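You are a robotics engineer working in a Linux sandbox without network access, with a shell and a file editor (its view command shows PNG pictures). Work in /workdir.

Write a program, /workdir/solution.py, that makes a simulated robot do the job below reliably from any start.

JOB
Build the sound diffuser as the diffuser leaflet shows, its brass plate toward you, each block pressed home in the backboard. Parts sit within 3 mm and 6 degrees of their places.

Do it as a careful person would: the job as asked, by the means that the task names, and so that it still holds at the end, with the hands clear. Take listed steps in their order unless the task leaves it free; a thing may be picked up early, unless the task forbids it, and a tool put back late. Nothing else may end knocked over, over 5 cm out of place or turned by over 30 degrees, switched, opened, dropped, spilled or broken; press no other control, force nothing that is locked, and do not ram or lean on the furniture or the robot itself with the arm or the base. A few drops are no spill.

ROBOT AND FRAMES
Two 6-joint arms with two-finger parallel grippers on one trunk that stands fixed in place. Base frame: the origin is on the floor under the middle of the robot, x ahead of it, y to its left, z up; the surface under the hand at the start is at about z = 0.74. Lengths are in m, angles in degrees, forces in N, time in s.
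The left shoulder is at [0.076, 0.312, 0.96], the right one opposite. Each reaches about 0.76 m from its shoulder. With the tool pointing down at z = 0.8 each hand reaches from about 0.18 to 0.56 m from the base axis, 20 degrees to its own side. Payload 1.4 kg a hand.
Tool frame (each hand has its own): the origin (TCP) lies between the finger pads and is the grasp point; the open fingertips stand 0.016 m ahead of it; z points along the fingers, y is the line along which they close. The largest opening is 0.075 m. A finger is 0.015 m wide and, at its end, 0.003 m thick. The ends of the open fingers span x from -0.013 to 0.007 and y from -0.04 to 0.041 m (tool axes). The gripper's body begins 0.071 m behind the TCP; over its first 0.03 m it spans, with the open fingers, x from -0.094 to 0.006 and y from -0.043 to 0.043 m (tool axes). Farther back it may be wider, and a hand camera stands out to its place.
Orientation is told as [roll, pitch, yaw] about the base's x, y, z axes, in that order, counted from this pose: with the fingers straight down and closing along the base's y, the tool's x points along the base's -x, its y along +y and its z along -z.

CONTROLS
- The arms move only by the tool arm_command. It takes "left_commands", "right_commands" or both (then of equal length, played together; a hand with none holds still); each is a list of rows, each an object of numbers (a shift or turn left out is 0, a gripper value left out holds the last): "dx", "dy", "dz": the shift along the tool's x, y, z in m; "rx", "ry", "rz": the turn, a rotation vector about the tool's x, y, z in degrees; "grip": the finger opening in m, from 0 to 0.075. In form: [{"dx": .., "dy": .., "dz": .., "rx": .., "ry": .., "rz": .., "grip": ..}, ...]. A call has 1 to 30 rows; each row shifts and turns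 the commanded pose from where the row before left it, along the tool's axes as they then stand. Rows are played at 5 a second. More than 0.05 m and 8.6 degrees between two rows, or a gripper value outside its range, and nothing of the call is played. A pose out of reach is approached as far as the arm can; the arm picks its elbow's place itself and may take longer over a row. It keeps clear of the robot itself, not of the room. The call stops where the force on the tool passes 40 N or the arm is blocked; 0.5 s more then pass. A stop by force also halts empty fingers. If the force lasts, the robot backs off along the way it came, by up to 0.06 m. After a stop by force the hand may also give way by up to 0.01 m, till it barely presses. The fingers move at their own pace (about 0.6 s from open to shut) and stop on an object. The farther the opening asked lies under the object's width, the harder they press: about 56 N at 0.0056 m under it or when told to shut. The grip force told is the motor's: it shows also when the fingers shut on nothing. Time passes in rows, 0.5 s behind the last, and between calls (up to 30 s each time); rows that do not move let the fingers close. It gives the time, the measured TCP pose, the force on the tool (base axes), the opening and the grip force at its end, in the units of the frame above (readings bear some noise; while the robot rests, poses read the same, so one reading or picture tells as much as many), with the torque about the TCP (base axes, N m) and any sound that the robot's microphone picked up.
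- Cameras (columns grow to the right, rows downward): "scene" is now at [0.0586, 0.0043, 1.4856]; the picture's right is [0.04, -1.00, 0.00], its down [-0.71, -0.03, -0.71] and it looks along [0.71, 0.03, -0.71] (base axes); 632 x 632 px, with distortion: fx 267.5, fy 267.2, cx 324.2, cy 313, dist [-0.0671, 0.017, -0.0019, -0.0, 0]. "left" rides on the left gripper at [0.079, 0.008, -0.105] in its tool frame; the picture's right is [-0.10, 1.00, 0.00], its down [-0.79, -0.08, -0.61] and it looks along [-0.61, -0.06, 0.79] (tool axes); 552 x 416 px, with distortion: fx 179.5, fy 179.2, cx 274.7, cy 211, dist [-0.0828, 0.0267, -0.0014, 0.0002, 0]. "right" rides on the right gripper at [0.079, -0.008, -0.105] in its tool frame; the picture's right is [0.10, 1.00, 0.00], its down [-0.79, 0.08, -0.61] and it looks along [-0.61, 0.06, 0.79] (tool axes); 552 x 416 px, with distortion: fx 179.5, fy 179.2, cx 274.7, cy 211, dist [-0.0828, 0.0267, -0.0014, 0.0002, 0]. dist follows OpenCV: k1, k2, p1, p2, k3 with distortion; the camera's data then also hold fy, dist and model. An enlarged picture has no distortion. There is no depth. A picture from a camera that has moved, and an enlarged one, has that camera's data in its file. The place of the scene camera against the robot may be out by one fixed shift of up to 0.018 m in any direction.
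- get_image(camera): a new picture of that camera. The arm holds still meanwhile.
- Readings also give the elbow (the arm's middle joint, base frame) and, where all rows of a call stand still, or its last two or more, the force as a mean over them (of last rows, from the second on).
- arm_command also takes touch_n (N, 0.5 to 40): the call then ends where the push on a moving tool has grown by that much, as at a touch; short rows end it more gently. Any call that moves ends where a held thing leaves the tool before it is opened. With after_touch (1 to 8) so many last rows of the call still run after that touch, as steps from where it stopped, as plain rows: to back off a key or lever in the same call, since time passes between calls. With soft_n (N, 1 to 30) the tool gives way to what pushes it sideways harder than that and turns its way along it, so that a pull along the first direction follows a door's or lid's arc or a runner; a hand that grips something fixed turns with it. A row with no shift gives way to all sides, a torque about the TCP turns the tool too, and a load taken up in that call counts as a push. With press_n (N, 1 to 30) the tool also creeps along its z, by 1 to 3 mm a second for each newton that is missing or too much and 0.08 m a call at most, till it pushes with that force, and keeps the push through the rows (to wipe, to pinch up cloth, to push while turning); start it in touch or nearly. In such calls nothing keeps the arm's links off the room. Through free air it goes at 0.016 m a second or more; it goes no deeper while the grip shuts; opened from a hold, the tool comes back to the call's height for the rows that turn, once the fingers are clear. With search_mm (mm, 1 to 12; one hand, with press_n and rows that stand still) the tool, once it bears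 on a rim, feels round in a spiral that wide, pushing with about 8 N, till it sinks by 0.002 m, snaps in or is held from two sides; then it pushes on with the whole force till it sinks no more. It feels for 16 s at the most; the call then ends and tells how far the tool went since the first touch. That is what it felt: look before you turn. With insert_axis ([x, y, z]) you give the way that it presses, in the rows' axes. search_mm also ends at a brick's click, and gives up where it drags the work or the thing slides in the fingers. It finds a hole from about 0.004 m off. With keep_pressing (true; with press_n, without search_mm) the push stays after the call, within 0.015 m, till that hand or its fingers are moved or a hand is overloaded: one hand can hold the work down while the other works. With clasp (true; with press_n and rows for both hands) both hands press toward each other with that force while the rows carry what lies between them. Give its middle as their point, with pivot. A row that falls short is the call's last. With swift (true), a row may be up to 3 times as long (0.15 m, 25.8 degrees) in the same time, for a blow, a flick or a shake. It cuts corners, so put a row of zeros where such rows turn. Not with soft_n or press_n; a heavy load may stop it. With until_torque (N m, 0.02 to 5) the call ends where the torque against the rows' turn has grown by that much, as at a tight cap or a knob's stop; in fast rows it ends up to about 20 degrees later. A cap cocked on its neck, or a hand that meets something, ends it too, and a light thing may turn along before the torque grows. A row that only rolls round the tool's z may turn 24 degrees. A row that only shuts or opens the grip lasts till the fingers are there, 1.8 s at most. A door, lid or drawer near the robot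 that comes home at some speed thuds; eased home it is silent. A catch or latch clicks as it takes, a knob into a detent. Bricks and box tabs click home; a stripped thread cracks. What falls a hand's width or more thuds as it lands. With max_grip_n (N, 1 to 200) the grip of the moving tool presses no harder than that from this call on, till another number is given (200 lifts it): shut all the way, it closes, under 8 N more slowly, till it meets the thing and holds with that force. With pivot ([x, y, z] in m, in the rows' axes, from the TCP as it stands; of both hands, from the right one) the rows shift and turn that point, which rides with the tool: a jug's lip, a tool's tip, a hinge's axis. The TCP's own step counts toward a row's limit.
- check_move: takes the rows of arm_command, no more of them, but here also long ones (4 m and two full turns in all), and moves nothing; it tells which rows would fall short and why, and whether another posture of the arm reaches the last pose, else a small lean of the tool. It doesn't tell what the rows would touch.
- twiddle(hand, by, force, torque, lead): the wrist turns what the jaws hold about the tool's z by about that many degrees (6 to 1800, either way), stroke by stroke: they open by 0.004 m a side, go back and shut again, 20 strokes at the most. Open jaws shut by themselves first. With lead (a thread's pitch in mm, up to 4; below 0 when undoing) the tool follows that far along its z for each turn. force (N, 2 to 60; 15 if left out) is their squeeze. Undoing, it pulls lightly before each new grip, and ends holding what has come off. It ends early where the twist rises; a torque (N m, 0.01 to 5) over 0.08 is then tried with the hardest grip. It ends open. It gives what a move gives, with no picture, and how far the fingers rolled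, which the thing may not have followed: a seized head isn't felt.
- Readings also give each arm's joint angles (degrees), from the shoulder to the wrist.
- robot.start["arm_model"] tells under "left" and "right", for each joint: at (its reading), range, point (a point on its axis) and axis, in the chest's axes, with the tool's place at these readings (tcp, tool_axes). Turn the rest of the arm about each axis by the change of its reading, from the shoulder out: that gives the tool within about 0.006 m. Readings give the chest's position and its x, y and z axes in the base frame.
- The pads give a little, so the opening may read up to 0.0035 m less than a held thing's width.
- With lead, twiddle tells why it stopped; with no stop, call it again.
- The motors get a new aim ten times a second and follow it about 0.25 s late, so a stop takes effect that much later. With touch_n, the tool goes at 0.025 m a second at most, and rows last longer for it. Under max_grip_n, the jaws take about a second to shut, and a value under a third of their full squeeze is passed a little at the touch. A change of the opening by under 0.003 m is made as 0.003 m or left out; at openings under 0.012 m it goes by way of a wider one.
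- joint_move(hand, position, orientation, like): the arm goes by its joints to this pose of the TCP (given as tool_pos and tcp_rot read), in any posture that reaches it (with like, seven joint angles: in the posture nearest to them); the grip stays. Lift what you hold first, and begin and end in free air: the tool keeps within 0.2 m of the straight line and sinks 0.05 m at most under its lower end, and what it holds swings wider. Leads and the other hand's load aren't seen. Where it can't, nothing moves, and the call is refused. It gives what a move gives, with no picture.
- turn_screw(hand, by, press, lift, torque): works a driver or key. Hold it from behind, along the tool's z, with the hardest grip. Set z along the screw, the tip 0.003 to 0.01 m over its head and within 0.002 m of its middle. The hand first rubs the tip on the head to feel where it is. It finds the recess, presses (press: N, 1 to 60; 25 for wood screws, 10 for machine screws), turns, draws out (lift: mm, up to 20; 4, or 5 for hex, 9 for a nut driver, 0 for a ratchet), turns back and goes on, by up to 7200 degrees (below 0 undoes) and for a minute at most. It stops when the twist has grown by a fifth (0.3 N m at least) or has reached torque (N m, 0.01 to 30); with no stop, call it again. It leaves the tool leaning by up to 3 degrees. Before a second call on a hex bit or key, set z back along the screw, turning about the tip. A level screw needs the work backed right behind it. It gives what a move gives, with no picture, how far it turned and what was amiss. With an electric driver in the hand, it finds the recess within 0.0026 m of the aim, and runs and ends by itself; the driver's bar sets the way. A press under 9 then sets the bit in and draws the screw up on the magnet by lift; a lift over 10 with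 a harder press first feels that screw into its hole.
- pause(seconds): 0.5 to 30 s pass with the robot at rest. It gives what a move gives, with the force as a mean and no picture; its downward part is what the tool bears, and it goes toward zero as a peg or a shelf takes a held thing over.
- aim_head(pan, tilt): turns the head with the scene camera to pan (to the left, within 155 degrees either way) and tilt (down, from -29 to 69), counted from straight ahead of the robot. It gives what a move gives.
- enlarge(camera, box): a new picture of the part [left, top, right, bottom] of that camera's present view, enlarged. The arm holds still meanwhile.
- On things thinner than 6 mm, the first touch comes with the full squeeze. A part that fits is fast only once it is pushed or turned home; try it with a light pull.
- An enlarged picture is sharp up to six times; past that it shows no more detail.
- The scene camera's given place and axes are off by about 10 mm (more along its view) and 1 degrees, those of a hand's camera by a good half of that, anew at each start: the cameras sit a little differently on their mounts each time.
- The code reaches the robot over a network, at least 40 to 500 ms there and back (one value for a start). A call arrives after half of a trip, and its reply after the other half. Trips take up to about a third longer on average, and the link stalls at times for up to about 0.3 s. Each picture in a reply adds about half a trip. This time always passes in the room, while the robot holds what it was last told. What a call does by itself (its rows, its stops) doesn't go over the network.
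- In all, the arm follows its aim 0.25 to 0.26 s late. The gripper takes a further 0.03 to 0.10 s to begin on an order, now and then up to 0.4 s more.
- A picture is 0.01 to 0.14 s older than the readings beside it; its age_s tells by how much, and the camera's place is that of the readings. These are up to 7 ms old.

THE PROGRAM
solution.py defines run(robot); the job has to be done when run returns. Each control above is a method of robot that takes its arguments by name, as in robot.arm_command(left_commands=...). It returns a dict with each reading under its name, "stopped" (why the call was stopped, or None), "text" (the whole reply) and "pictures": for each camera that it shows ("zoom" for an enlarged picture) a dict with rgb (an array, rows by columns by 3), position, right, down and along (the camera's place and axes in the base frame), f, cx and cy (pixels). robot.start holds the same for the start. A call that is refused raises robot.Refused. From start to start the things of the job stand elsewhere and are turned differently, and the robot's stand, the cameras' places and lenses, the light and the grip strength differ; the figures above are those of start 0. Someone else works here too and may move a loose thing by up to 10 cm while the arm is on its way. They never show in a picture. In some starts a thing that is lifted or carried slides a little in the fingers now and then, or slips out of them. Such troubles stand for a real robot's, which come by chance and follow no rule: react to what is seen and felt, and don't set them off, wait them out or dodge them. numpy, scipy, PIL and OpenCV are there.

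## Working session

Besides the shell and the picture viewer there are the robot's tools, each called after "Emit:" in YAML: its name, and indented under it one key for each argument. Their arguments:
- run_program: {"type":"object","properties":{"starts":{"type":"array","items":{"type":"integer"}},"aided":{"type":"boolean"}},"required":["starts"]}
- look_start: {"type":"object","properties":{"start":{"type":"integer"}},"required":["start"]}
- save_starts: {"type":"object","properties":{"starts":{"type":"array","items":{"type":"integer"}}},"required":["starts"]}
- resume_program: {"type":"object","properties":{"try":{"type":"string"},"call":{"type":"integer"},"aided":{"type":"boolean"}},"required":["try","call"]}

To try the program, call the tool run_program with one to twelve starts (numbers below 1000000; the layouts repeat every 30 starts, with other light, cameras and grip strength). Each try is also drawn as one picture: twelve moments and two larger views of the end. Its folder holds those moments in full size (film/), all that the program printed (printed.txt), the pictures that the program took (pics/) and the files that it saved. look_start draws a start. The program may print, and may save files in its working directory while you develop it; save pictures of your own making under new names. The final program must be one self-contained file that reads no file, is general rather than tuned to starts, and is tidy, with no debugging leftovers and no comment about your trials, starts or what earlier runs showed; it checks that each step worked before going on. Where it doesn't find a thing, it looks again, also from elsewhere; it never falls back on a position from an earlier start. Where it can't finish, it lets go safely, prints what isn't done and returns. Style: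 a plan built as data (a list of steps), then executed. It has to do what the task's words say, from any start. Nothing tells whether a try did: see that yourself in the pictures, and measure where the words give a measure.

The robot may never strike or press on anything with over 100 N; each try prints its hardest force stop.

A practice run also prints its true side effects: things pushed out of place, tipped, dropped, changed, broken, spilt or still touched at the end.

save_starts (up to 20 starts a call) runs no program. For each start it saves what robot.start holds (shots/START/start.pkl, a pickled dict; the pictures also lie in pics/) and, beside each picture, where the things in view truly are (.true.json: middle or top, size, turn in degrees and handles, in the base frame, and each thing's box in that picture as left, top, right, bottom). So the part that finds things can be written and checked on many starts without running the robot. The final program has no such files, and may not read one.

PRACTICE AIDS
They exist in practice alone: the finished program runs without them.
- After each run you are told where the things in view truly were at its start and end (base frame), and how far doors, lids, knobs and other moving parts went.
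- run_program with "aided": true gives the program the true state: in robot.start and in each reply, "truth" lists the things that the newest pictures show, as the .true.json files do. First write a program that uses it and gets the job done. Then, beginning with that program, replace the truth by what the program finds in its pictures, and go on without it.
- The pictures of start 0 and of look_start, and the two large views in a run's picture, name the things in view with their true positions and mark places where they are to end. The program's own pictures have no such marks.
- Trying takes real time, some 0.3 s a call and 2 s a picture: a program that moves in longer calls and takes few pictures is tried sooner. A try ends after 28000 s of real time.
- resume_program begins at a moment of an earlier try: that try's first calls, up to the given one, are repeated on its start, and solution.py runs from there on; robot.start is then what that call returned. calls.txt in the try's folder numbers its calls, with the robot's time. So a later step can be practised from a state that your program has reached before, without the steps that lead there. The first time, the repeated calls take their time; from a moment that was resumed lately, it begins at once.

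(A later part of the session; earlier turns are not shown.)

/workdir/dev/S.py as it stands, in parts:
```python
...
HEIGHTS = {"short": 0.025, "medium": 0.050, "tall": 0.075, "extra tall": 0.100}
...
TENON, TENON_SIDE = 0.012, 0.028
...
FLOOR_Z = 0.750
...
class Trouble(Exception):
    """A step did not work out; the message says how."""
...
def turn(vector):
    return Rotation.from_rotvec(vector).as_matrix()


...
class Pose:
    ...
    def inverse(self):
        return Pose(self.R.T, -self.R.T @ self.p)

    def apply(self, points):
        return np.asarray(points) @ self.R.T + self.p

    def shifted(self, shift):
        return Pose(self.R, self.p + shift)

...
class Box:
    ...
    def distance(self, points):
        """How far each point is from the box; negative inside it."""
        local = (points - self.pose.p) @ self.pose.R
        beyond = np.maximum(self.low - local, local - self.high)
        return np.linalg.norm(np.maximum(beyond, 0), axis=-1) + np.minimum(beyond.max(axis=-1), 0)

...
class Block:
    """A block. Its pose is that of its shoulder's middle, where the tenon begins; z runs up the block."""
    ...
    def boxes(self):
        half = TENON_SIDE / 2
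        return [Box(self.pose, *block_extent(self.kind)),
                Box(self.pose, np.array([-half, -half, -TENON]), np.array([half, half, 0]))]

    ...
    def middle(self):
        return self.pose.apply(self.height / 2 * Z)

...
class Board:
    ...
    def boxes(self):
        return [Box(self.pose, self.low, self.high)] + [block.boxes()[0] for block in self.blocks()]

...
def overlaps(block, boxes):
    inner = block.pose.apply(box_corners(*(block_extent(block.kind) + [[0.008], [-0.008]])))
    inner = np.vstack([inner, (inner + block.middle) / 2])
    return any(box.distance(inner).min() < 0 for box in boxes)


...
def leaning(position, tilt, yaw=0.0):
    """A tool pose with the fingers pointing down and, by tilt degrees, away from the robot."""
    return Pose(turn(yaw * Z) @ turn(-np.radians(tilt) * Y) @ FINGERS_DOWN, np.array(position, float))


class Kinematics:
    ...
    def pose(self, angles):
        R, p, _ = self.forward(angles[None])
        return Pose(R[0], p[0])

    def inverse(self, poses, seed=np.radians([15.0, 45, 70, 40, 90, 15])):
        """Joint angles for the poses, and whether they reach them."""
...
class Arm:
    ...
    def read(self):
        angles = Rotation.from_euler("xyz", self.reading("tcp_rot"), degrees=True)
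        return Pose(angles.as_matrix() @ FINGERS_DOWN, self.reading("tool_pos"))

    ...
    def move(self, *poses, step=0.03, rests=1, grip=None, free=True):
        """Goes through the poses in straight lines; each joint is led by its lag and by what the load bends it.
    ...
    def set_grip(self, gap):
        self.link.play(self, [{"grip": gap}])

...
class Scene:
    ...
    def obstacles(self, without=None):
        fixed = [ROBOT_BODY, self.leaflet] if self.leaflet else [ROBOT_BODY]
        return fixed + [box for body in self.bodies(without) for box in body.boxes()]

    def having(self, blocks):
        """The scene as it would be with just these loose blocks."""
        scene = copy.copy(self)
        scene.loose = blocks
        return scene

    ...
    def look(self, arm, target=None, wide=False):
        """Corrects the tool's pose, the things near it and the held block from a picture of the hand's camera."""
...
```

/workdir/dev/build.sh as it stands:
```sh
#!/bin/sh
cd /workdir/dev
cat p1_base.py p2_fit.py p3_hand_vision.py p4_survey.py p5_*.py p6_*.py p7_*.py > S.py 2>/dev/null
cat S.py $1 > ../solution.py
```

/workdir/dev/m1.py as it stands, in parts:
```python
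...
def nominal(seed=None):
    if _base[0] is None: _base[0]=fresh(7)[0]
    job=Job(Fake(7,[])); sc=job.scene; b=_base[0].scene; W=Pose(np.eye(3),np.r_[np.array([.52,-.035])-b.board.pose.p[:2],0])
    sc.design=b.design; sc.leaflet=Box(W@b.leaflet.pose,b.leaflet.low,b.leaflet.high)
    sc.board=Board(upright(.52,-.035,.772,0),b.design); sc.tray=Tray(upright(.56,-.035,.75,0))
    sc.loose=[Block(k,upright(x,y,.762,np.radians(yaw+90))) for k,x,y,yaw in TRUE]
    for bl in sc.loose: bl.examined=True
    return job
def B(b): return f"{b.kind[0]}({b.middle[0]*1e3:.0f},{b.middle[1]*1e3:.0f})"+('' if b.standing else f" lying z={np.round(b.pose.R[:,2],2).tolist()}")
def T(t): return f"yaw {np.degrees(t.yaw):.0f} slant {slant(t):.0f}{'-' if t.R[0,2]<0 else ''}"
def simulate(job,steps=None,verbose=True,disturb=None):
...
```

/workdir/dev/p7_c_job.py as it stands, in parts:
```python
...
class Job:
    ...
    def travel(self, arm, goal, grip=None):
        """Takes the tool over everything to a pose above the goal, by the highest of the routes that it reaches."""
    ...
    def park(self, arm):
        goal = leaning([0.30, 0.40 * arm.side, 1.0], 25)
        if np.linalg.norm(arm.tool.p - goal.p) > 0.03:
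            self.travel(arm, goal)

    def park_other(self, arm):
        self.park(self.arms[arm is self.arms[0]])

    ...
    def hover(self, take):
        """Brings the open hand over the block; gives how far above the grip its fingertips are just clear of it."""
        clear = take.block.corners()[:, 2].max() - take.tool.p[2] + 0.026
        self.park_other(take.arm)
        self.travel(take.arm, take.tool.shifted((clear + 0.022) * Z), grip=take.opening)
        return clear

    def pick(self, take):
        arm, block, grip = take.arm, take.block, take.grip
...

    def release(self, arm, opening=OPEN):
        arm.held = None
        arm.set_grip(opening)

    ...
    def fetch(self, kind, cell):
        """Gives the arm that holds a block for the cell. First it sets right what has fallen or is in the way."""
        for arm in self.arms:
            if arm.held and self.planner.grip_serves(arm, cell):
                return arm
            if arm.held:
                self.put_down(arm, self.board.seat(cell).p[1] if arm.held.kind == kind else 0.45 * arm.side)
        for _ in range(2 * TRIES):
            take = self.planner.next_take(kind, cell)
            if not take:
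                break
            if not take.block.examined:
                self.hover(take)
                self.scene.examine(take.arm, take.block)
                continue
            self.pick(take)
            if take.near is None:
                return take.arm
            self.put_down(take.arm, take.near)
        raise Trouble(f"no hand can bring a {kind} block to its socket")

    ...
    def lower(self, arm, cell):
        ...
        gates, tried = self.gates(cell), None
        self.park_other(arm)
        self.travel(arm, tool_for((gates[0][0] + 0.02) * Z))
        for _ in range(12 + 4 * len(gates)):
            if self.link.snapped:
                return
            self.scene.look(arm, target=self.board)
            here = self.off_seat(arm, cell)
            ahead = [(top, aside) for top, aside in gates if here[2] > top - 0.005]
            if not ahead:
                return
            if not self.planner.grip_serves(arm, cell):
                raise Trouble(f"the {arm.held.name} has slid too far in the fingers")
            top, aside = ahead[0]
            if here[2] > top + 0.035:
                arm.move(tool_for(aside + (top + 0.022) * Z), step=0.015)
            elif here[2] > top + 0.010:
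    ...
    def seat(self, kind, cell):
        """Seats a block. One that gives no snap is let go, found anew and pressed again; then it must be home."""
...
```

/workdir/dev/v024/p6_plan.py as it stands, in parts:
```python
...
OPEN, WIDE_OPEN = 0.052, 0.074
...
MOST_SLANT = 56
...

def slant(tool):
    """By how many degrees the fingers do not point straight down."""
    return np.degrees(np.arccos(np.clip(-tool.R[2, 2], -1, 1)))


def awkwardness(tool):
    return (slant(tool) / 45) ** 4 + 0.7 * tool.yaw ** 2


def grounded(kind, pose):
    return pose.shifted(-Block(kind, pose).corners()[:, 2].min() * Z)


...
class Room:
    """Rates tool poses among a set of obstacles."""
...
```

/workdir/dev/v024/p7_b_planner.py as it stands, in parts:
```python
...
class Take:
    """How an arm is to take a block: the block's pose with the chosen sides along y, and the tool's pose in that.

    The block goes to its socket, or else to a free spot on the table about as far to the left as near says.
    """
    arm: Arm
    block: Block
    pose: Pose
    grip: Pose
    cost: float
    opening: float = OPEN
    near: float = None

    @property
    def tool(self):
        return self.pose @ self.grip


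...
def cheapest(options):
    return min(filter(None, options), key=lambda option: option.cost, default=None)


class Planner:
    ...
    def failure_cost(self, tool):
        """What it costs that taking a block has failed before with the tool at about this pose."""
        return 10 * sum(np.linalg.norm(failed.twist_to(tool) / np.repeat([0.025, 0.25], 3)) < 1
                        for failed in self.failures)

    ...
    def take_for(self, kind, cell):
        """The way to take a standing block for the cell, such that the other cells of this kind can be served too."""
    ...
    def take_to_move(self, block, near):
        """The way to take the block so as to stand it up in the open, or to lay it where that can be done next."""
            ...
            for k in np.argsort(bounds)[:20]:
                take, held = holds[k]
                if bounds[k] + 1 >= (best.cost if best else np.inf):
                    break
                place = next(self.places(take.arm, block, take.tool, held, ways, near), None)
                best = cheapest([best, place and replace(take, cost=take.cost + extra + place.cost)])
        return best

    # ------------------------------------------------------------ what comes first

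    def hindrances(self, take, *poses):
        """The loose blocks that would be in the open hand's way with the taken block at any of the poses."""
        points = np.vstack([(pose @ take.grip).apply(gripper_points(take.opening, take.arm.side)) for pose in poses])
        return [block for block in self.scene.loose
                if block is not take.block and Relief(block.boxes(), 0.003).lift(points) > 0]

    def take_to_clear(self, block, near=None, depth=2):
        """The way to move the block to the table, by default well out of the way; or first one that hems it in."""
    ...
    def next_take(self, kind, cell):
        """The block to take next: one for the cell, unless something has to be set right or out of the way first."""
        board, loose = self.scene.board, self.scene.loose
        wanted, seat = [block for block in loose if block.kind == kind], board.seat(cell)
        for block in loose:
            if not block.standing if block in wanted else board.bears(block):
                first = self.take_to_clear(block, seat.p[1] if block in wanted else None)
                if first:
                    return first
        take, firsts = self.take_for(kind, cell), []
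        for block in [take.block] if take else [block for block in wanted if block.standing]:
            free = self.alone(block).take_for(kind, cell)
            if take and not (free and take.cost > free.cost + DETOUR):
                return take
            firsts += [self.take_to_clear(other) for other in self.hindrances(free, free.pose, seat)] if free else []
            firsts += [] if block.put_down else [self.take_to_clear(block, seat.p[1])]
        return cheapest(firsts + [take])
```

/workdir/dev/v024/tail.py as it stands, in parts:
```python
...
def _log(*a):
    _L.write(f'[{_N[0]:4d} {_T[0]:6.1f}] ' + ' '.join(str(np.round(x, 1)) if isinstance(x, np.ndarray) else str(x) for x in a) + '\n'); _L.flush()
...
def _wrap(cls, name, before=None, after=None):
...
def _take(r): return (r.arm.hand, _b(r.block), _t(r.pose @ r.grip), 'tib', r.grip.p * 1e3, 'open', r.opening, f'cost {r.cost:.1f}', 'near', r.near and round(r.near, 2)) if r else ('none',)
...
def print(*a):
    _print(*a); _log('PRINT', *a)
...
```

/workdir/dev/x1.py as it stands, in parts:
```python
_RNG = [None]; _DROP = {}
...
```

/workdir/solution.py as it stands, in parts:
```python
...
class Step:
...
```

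```bash
cd /workdir/dev; python3 - <<'E'
import re
def sub(f,a,b):
    s=open(f).read(); assert s.count(a)==1,(f,a,s.count(a)); open(f,'w').write(s.replace(a,b))
sub('p7_c_job.py',"""ahead = [(top, aside) for top, aside in gates if here[2] > top - 0.005]""",
"""ahead = [(top, aside) for top, aside in gates if here[2] > top - (0.0045 if top == TENON else 0.003)]""")
sub('p7_c_job.py',"""        self.park_other(take.arm)
        self.travel(take.arm, take.tool.shifted((clear + 0.022) * Z), grip=take.opening)
""","""        self.park_other(take.arm)
        if abs(take.tool.yaw - take.arm.tool.yaw) > np.radians(120):
            self.park(take.arm)
        self.travel(take.arm, take.tool.shifted((clear + 0.022) * Z), grip=take.opening)
""")
sub('p7_c_job.py',"""    def release(self, arm, opening=OPEN):""",'''    def drag(self, take):
        """Bears on the block's top with the shut fingertips and draws it along. It has to be found anew after that."""
        arm, block = take.arm, take.block
        self.planner.failures.append(take.tool)
        self.hover(take)
        self.scene.look(arm, target=block)
        tool, block.doubted = block.pose @ take.grip, True
        arm.set_grip(0.0)
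        arm.move(tool.shifted(0.008 * Z), step=0.01)
        arm.move(tool.shifted(-0.008 * Z), tool.shifted(take.drag - 0.008 * Z), step=0.005, free=False)
        arm.move(tool.shifted(take.drag + 0.04 * Z), step=0.01)
        raise Trouble(f"the {block.name} lay too close or too far to be taken, and has been dragged toward the open")

    def release(self, arm, opening=OPEN):''')
sub('p7_c_job.py',"""            self.pick(take)
            if take.near is None:""","""            if take.drag is not None:
                self.drag(take)
            self.pick(take)
            if take.near is None:""")
sub('p7_c_job.py','''f"no hand can bring a {kind} block to its socket"''','''f"no hand can bring any {kind} block to its socket"''')
sub('p7_b_planner.py',"""    The block goes to its socket, or else to a free spot on the table about as far to the left as near says.
""","""    The block goes to its socket, or else to a free spot on the table about as far to the left as near says;
    or it is only touched from above and dragged by the given shift.
""")
sub('p7_b_planner.py',"""    near: float = None
""","""    near: float = None
    drag: np.ndarray = None
""")
sub('p7_b_planner.py',"""    # ------------------------------------------------------------ what comes first
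""",'''    def take_to_drag(self, block):
        """The way to drag a block that no hand can take to where one can, or else at least closer."""
        others, rest = self.scene.obstacles(without=block), [other for other in self.scene.loose if other is not block]
        grips, grip_costs = touches(block)
        room, best = Room(others), None
        for shift in [turn(np.radians(heading) * Z) @ (0.05 * X) for heading in range(90, 271, 30)]:
            moved = [Block(block.kind, block.pose.shifted(share * shift)) for share in (0, 0.5, 1)]
            if any(overlaps(other, others) for other in moved[1:]):
                continue
            after = Planner(self.scene.having(rest + moved[2:])).take_to_move(moved[2], block.middle[1])
            for arm in self.arms:
                costs = sum(room.costs(arm, block.kind, [(other.pose, grip) for grip in grips], 0.0) for other in moved)
                costs += grip_costs + [self.failure_cost(block.pose @ grip) for grip in grips]
                cost = costs.min() + (after.cost if after else 100) + 200 * shift[0]
                if np.isfinite(cost):
                    best = cheapest([best, Take(arm, block, block.pose, grips[costs.argmin()], cost, drag=shift)])
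        return best

    # ------------------------------------------------------------ what comes first
''')
sub('p7_b_planner.py',"""                first = self.take_to_clear(block, seat.p[1] if block in wanted else None)
""","""                first = self.take_to_clear(block, seat.p[1] if block in wanted else None) or self.take_to_drag(block)
""")
sub('p6_plan.py',"""def slant(tool):""",'''def touches(block):
    """Tool poses, in the block's axes, with the shut fingertips on its top over either end or the middle; and costs."""
    grips, costs = [], []
    for along in (0.015, block.height / 2, block.height - 0.015):
        plumb = block.pose.apply(along * Z) + np.arange(0, 0.1, 0.0005)[:, None] * Z
        top = plumb[block.boxes()[0].distance(plumb) < 0][-1]
        for tilt, yaw in itertools.product(range(5, MOST_SLANT, 10), np.radians(range(-60, 61, 30))):
            tool = leaning(top, tilt, yaw) @ Pose(np.eye(3), np.array([-0.005, 0, -0.016]))
            grips.append(block.pose.inverse() @ tool)
            costs.append(awkwardness(tool) + 200 * abs(along - block.height / 2))
    return grips, np.array(costs)


def slant(tool):''')
E
cat > m7.py <<'E'
from m1 import *
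import sys
for name,mid,axis,n in (('026/10',(.598,-.174),4,13),('left flush',(.53,.105),0,13),('behind',(.62,-.03),90,12),('behind2',(.62,-.03),90,5),('far',(.67,-.25),90,13),('far',(.67,.25),0,8),('front',(.42,-.03),90,13)):
    job=nominal(); sc=job.scene; pl=job.planner
    order=[(kind,cell) for kind in HEIGHTS for cell in sorted(sc.design) if sc.design[cell]==kind]
    simulate(job,steps=n); kind,cell=order[n]; b=pl.take_for(kind,cell).block
    R=turn(np.radians(axis)*Z)@turn(np.pi/2*Y); b.pose=grounded(kind,Pose(R,-R[:,2]*b.height/2)).shifted(np.r_[mid,FLOOR_Z])
    for it in range(4):
        t0=time.process_time(); t=pl.next_take(kind,cell)
        print(name,B(b),t and (t.arm.hand,B(t.block),T(t.tool),round(t.cost,1),t.near,t.drag),f'{time.process_time()-t0:.1f}s',flush=True)
        if not t or t.drag is None: break
        b.pose=b.pose.shifted(t.drag)
E
./build.sh tail.py; export OMP_NUM_THREADS=1 OPENBLAS_NUM_THREADS=1; python3 m7.py
```

```text
026/10 e(598,-174) lying z=[1.0, 0.07, 0.0] ('right', 'e(598,-174) lying z=[1.0, 0.07, 0.0]', 'yaw 0 slant 35', np.float64(1.4), None, array([-0., -0.,  0.])) 4.8s
026/10 e(555,-199) lying z=[1.0, 0.07, 0.0] ('right', 'e(555,-199) lying z=[1.0, 0.07, 0.0]', 'yaw 4 slant 25', np.float64(9.7), np.float64(-0.11900000000000001), None) 1.9s
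left flush e(530,105) lying z=[1.0, 0.0, 0.0] ('left', 'e(530,105) lying z=[1.0, 0.0, 0.0]', 'yaw -0 slant 25', np.float64(0.9), None, array([-0.,  0.,  0.])) 5.3s
left flush e(487,130) lying z=[1.0, 0.0, 0.0] ('left', 'e(487,130) lying z=[1.0, 0.0, 0.0]', 'yaw -0 slant 25', np.float64(10.2), np.float64(-0.11900000000000001), None) 2.1s
behind e(620,-30) lying z=[0.0, 1.0, 0.0] ('right', 'e(510,-365)', 'yaw 7 slant 40', np.float64(3.9), None, None) 2.1s
behind2 m(620,-30) lying z=[0.0, 1.0, 0.0] ('left', 'm(620,-30) lying z=[0.0, 1.0, 0.0]', 'yaw -30 slant 45', np.float64(103.1), None, array([0. , 0.1, 0. ])) 2.6s
behind2 m(620,20) lying z=[0.0, 1.0, 0.0] ('left', 'm(620,20) lying z=[0.0, 1.0, 0.0]', 'yaw -30 slant 45', np.float64(101.2), None, array([0. , 0.1, 0. ])) 2.9s
behind2 m(620,70) lying z=[0.0, 1.0, 0.0] ('left', 'm(620,70) lying z=[0.0, 1.0, 0.0]', 'yaw -0 slant 45', np.float64(101.0), None, array([0. , 0.1, 0. ])) 2.7s
behind2 m(620,120) lying z=[0.0, 1.0, 0.0] ('left', 'e(530,220)', 'yaw 4 slant 25', np.float64(1.2), np.float64(0.45), None) 8.2s
far e(670,-250) lying z=[0.0, 1.0, 0.0] ('right', 'e(670,-250) lying z=[0.0, 1.0, 0.0]', 'yaw -0 slant 45', np.float64(15.8), None, array([-0.1,  0. ,  0. ])) 7.6s
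far e(620,-250) lying z=[0.0, 1.0, 0.0] ('right', 'e(620,-250) lying z=[0.0, 1.0, 0.0]', 'yaw 70 slant 45', np.float64(24.8), np.float64(-0.11900000000000001), None) 1.4s
far t(670,250) lying z=[1.0, 0.0, 0.0] ('left', 'e(610,220)', 'yaw 2 slant 35', np.float64(2.3), np.float64(0.45), None) 4.5s
front e(420,-30) lying z=[0.0, 1.0, 0.0] ('left', 'e(420,-30) lying z=[0.0, 1.0, 0.0]', 'yaw -30 slant 25', np.float64(0.2), None, array([-0.1,  0. ,  0. ])) 12.0s
front e(370,-30) lying z=[0.0, 1.0, 0.0] ('left', 'e(370,-30) lying z=[0.0, 1.0, 0.0]', 'yaw -90 slant 55-', np.float64(10.7), np.float64(-0.11900000000000001), None) 4.4s
```

```bash
cd /workdir/dev; cat > x2.py <<'E'

_PEND = [False]; _FORCE = [0]
def _arm_drop(r, dt, job, take):
    _DROP['at'] = int(_RNG[0].integers(3, 10)) if _PEND[0] and take.near is None else None
    if _DROP['at'] is not None: _PEND[0] = False; _FORCE[0] = 1
_wrap(Job, 'pick', after=_arm_drop)
_nt = Planner.next_take
def _nt2(self, kind, cell):
    for b in self.scene.loose:
        if _FORCE[0] and not b.standing:
            t = self.take_to_drag(b)
            if t:
                _log('forced drag', *_take(t), t.drag * 1e3); return t
    return _nt(self, kind, cell)
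Planner.next_take = _nt2
_wrap(Job, 'drag', before=lambda *a: _FORCE.__setitem__(0, 0))
_as = assembly
def assembly(job):
    steps = _as(job); out = []
    for k in (0, 4, 8, 11, 12):
        out += [Step('arm', lambda: (_PEND.__setitem__(0, True), _FORCE.__setitem__(0, 0))), steps[k]]
    return out + [steps[-2]]
E
sed -e '/^def _arm_drop/,/^_wrap(Job, .pick/d' x1.py > x1b.py; cat tail.py x1b.py x2.py > e14.py; ./build.sh e14.py; python3 -c "import ast;ast.parse(open('../solution.py').read())"; tail -32 ../solution.py | head -12
```

```text
            _log('INJECT drop'); link.readings = link.call('arm_command', **{arm.hand + '_commands': rows}); arm.angles = arm.angles_at(arm.read)
            for each in [arm]: each.aim = each.aim0
            for r in rows: arm.aim = arm.aim @ Pose(turn(np.radians([r.get(k, 0) for k in ('rx', 'ry', 'rz')])), np.array([r.get(k, 0) for k in ('dx', 'dy', 'dz')]))
            raise Trouble('injected drop')
        _DROP['at'] -= len(rows)
    _play(link, arm, rows, may_stall)
Link.play = _play2
_wrap(Arm, 'move', before=lambda arm, *a, **k: setattr(arm, 'aim0', arm.aim))
_wrap(Scene, 'look', before=lambda *a, **k: _DROP.__setitem__('at', None))
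_wrap(Scene, 'check_load', before=lambda *a, **k: _DROP.__setitem__('at', None))

_PEND = [False]; _FORCE = [0]
```

Emit:
run_program:
  starts: [1,2,5,10]
  aided: true

```text
start 1: the program ran to its end; ended at 509 s after 260 calls; force stops 0; side effects: none; picture: runs/027_start1/film.png
truly, at the start (base frame, m): short block middle [0.45, 0.22, 0.768], turned -93.0 degrees; tall block middle [0.61, -0.29, 0.793], turned -93.0 degrees; medium block middle [0.53, -0.215, 0.781], turned -91.0 degrees; tall block middle [0.51, 0.295, 0.793], turned -90.0 degrees; short block middle [0.45, -0.215, 0.768], turned -89.0 degrees; medium block middle [0.45, 0.145, 0.781], turned -83.0 degrees; extra tall block middle [0.53, 0.22, 0.806], turned -86.0 degrees; short block middle [0.53, 0.145, 0.768], turned -88.0 degrees; extra tall block middle [0.51, -0.365, 0.806], turned -83.0 degrees; tall block middle [0.45, -0.29, 0.793], turned -94.0 degrees; short block middle [0.61, 0.145, 0.768], turned -95.0 degrees; extra tall block middle [0.61, 0.22, 0.806], turned -88.0 degrees; medium block middle [0.61, -0.215, 0.781], turned -96.0 degrees; tall block middle [0.53, -0.29, 0.793], turned -97.0 degrees; diffuser backboard middle [0.52, -0.035, 0.761], turned -90.0 degrees; diffuser tray middle [0.56, -0.035, 0.751], turned -90.0 degrees
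truly, at the end (base frame, m): short block middle [0.561, 0.007, 0.779], turned -90.0 degrees; tall block middle [0.562, -0.119, 0.804], turned -90.0 degrees; medium block middle [0.562, -0.077, 0.791], turned -90.0 degrees; tall block middle [0.51, 0.295, 0.793], turned -90.0 degrees; short block middle [0.45, -0.215, 0.768], turned -89.0 degrees; medium block middle [0.399, 0.099, 0.766], turned 0.0 degrees; extra tall block middle [0.519, 0.007, 0.816], turned 1.0 degrees; short block middle [0.51, 0.187, 0.77], turned -121.0 degrees; extra tall block middle [0.51, -0.365, 0.806], turned -83.0 degrees; tall block middle [0.45, -0.29, 0.793], turned -94.0 degrees; short block middle [0.612, 0.14, 0.768], turned -95.0 degrees; extra tall block middle [0.561, -0.035, 0.816], turned -89.0 degrees; medium block middle [0.364, -0.091, 0.771], turned -60.0 degrees; tall block middle [0.53, -0.29, 0.793], turned -96.0 degrees; reel deck zero button middle [0.258, 0.625, 0.894], slid to -0.0 (shut 0.0, open 0.002); reel deck stop button middle [0.216, 0.625, 0.894], slid to -0.0 (shut 0.0, open 0.002)
truly, parts that move: reel deck zero button slides from 0 (shut) to 2 (open) mm: -0 at the start, -0 to -0 on the way, -0 at the end; reel deck stop button slides from 0 (shut) to 2 (open) mm: -0 at the start, -0 to -0 on the way, -0 at the end
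Seat the short block of row 1, column 2: injected drop
Seat the medium block of row 1, column 4: injected drop
Seat the medium block of row 1, column 4: the medium block lay too close or too far to be taken, and has been dragged toward the open
Seat the tall block of row 1, column 5: injected drop
Seat the extra tall block of row 1, column 3: injected drop
Seat the extra tall block of row 2, column 2: injected drop
Seat the extra tall block of row 2, column 2: the extra tall block lay too close or too far to be taken, and has been dragged toward the open
Seat the extra tall block of row 2, column 2: the medium block is not where it was
The diffuser is built.

start 2: the program ran to its end; ended at 700 s after 386 calls; force stops 0; side effects: none; picture: runs/027_start2/film.png
truly, at the start (base frame, m): short block middle [0.45, 0.22, 0.768], turned -93.0 degrees; tall block middle [0.61, -0.29, 0.793], turned -93.0 degrees; medium block middle [0.53, -0.215, 0.781], turned -91.0 degrees; tall block middle [0.51, 0.295, 0.793], turned -90.0 degrees; short block middle [0.45, -0.215, 0.768], turned -89.0 degrees; medium block middle [0.45, 0.145, 0.781], turned -83.0 degrees; extra tall block middle [0.53, 0.22, 0.806], turned -86.0 degrees; short block middle [0.53, 0.145, 0.768], turned -88.0 degrees; extra tall block middle [0.51, -0.365, 0.806], turned -83.0 degrees; tall block middle [0.45, -0.29, 0.793], turned -94.0 degrees; short block middle [0.61, 0.145, 0.768], turned -95.0 degrees; extra tall block middle [0.61, 0.22, 0.806], turned -88.0 degrees; medium block middle [0.61, -0.215, 0.781], turned -96.0 degrees; tall block middle [0.53, -0.29, 0.793], turned -97.0 degrees; diffuser backboard middle [0.52, -0.035, 0.761], turned -90.0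 degrees; diffuser tray middle [0.56, -0.035, 0.751], turned -90.0 degrees
truly, at the end (base frame, m): short block middle [0.563, 0.007, 0.779], turned -89.0 degrees; tall block middle [0.562, -0.119, 0.804], turned -90.0 degrees; medium block middle [0.53, -0.215, 0.781], turned -91.0 degrees; tall block middle [0.51, 0.295, 0.793], turned -90.0 degrees; short block middle [0.45, -0.215, 0.768], turned -89.0 degrees; medium block middle [0.45, 0.145, 0.781], turned -83.0 degrees; extra tall block middle [0.521, 0.007, 0.816], turned 1.0 degrees; short block middle [0.53, 0.145, 0.768], turned -88.0 degrees; extra tall block middle [0.563, -0.035, 0.816], turned -90.0 degrees; tall block middle [0.45, -0.29, 0.793], turned -94.0 degrees; short block middle [0.367, -0.038, 0.758], turned -59.0 degrees; extra tall block middle [0.367, 0.079, 0.796], turned 3.0 degrees; medium block middle [0.562, -0.077, 0.791], turned -90.0 degrees; tall block middle [0.53, -0.29, 0.793], turned -97.0 degrees; reel deck zero button middle [0.258, 0.625, 0.894], slid to -0.0 (shut 0.0, open 0.002); reel deck stop button middle [0.216, 0.625, 0.894], slid to -0.0 (shut 0.0, open 0.002)
truly, parts that move: reel deck zero button slides from 0 (shut) to 2 (open) mm: -0 at the start, -0 to -0 on the way, -0 at the end; reel deck stop button slides from 0 (shut) to 2 (open) mm: -0 at the start, -0 to -0 on the way, -0 at the end
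Seat the short block of row 1, column 2: injected drop
Seat the short block of row 1, column 2: the short block lay too close or too far to be taken, and has been dragged toward the open
Seat the medium block of row 1, column 4: injected drop
Seat the tall block of row 1, column 5: injected drop
Seat the extra tall block of row 1, column 3: injected drop
Seat the extra tall block of row 1, column 3: the extra tall block lay too close or too far to be taken, and has been dragged toward the open
Seat the extra tall block of row 2, column 2: injected drop
Seat the extra tall block of row 2, column 2: the extra tall block lay too close or too far to be taken, and has been dragged toward the open
Seat the extra tall block of row 2, column 2: the left hand ended far from where it was sent
Seat the extra tall block of row 2, column 2: the left hand ended far from where it was sent
Seat the extra tall block of row 2, column 2: the extra tall block did not snap home
The diffuser is built.

start 5: the program ran to its end; ended at 666 s after 353 calls; force stops 0; side effects: none; picture: runs/027_start5/film.png
truly, at the start (base frame, m): short block middle [0.45, 0.22, 0.768], turned -93.0 degrees; tall block middle [0.61, -0.29, 0.793], turned -93.0 degrees; medium block middle [0.53, -0.215, 0.781], turned -91.0 degrees; tall block middle [0.51, 0.295, 0.793], turned -90.0 degrees; short block middle [0.45, -0.215, 0.768], turned -89.0 degrees; medium block middle [0.45, 0.145, 0.781], turned -83.0 degrees; extra tall block middle [0.53, 0.22, 0.806], turned -86.0 degrees; short block middle [0.53, 0.145, 0.768], turned -88.0 degrees; extra tall block middle [0.51, -0.365, 0.806], turned -83.0 degrees; tall block middle [0.45, -0.29, 0.793], turned -94.0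 degrees; short block middle [0.61, 0.145, 0.768], turned -95.0 degrees; extra tall block middle [0.61, 0.22, 0.806], turned -88.0 degrees; medium block middle [0.61, -0.215, 0.781], turned -96.0 degrees; tall block middle [0.53, -0.29, 0.793], turned -97.0 degrees; diffuser backboard middle [0.52, -0.035, 0.761], turned -90.0 degrees; diffuser tray middle [0.56, -0.035, 0.751], turned -90.0 degrees
truly, at the end (base frame, m): short block middle [0.45, 0.22, 0.768], turned -93.0 degrees; tall block middle [0.562, -0.119, 0.804], turned -90.0 degrees; medium block middle [0.364, -0.447, 0.771], turned -89.0 degrees; tall block middle [0.51, 0.295, 0.793], turned -90.0 degrees; short block middle [0.45, -0.215, 0.768], turned -89.0 degrees; medium block middle [0.45, 0.145, 0.781], turned -83.0 degrees; extra tall block middle [0.52, 0.007, 0.816], turned -89.0 degrees; short block middle [0.525, 0.156, 0.768], turned -82.0 degrees; extra tall block middle [0.51, -0.365, 0.806], turned -83.0 degrees; tall block middle [0.45, -0.29, 0.793], turned -94.0 degrees; short block middle [0.562, 0.007, 0.779], turned -90.0 degrees; extra tall block middle [0.562, -0.035, 0.816], turned -90.0 degrees; medium block middle [0.562, -0.077, 0.791], turned -90.0 degrees; tall block middle [0.53, -0.29, 0.793], turned -97.0 degrees; reel deck zero button middle [0.258, 0.625, 0.894], slid to -0.0 (shut 0.0, open 0.002); reel deck play button middle [0.174, 0.625, 0.894], slid to -0.0 (shut 0.0, open 0.002)
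truly, parts that move: reel deck zero button slides from 0 (shut) to 2 (open) mm: -0 at the start, -0 to -0 on the way, -0 at the end; reel deck stop button slides from 0 (shut) to 2 (open) mm: -0 at the start, -0 to -0 on the way, -0 at the end; reel deck play button slides from 0 (shut) to 2 (open) mm: -0 at the start, -0 to -0 on the way, -0 at the end
Seat the short block of row 1, column 2: injected drop
Seat the medium block of row 1, column 4: injected drop
Seat the medium block of row 1, column 4: the medium block lay too close or too far to be taken, and has been dragged toward the open
Seat the tall block of row 1, column 5: injected drop
Seat the extra tall block of row 1, column 3: injected drop
Seat the extra tall block of row 2, column 2: injected drop
Seat the extra tall block of row 2, column 2: the extra tall block lay too close or too far to be taken, and has been dragged toward the open
Seat the extra tall block of row 2, column 2: the extra tall block did not snap home
The diffuser is built.

start 10: the program ran to its end; ended at 720 s after 365 calls; force stops 0; side effects: none; picture: runs/027_start10/film.png
truly, at the start (base frame, m): short block middle [0.45, 0.22, 0.768], turned -93.0 degrees; tall block middle [0.61, -0.29, 0.793], turned -93.0 degrees; medium block middle [0.53, -0.215, 0.781], turned -91.0 degrees; tall block middle [0.51, 0.295, 0.793], turned -90.0 degrees; short block middle [0.45, -0.215, 0.768], turned -89.0 degrees; medium block middle [0.45, 0.145, 0.781], turned -83.0 degrees; extra tall block middle [0.53, 0.22, 0.806], turned -86.0 degrees; short block middle [0.53, 0.145, 0.768], turned -88.0 degrees; extra tall block middle [0.51, -0.365, 0.806], turned -83.0 degrees; tall block middle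 [0.45, -0.29, 0.793], turned -94.0 degrees; short block middle [0.61, 0.145, 0.768], turned -95.0 degrees; extra tall block middle [0.61, 0.22, 0.806], turned -88.0 degrees; medium block middle [0.61, -0.215, 0.781], turned -96.0 degrees; tall block middle [0.53, -0.29, 0.793], turned -97.0 degrees; reel deck zero button middle [0.258, 0.625, 0.894], slid to -0.0 (shut 0.0, open 0.002); reel deck stop button middle [0.216, 0.625, 0.894], slid to -0.0 (shut 0.0, open 0.002)
truly, at the end (base frame, m): short block middle [0.45, 0.222, 0.768], turned -93.0 degrees; tall block middle [0.559, -0.119, 0.804], turned 90.0 degrees; medium block middle [0.559, -0.077, 0.791], turned -90.0 degrees; tall block middle [0.51, 0.295, 0.793], turned -90.0 degrees; short block middle [0.45, -0.215, 0.768], turned -89.0 degrees; medium block middle [0.448, 0.168, 0.781], turned -91.0 degrees; extra tall block middle [0.518, 0.007, 0.816], turned -90.0 degrees; short block middle [0.56, 0.007, 0.779], turned -90.0 degrees; extra tall block middle [0.364, -0.452, 0.796], turned -91.0 degrees; tall block middle [0.45, -0.29, 0.793], turned -94.0 degrees; short block middle [0.611, 0.146, 0.768], turned -95.0 degrees; extra tall block middle [0.56, -0.035, 0.816], turned -90.0 degrees; medium block middle [0.367, -0.097, 0.771], turned 59.0 degrees; tall block middle [0.528, -0.294, 0.793], turned -99.0 degrees; reel deck zero button middle [0.258, 0.625, 0.894], slid to -0.0 (shut 0.0, open 0.002); reel deck stop button middle [0.216, 0.625, 0.894], slid to -0.0 (shut 0.0, open 0.002)
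truly, parts that move: reel deck zero button slides from 0 (shut) to 2 (open) mm: -0 at the start, -0 to -0 on the way, -0 at the end; reel deck stop button slides from 0 (shut) to 2 (open) mm: -0 at the start, -0 to -0 on the way, -0 at the end
Seat the short block of row 1, column 2: injected drop
Seat the medium block of row 1, column 4: injected drop
Seat the medium block of row 1, column 4: the medium block lay too close or too far to be taken, and has been dragged toward the open
Seat the medium block of row 1, column 4: the medium block is not where it was
Seat the tall block of row 1, column 5: injected drop
Seat the tall block of row 1, column 5: the tall block lay too close or too far to be taken, and has been dragged toward the open
Seat the extra tall block of row 1, column 3: injected drop
Seat the extra tall block of row 1, column 3: the extra tall block lay too close or too far to be taken, and has been dragged toward the open
Seat the extra tall block of row 2, column 2: injected drop
Seat the extra tall block of row 2, column 2: the left hand ended far from where it was sent
Seat the extra tall block of row 2, column 2: the medium block lay too close or too far to be taken, and has been dragged toward the open
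The diffuser is built.
```

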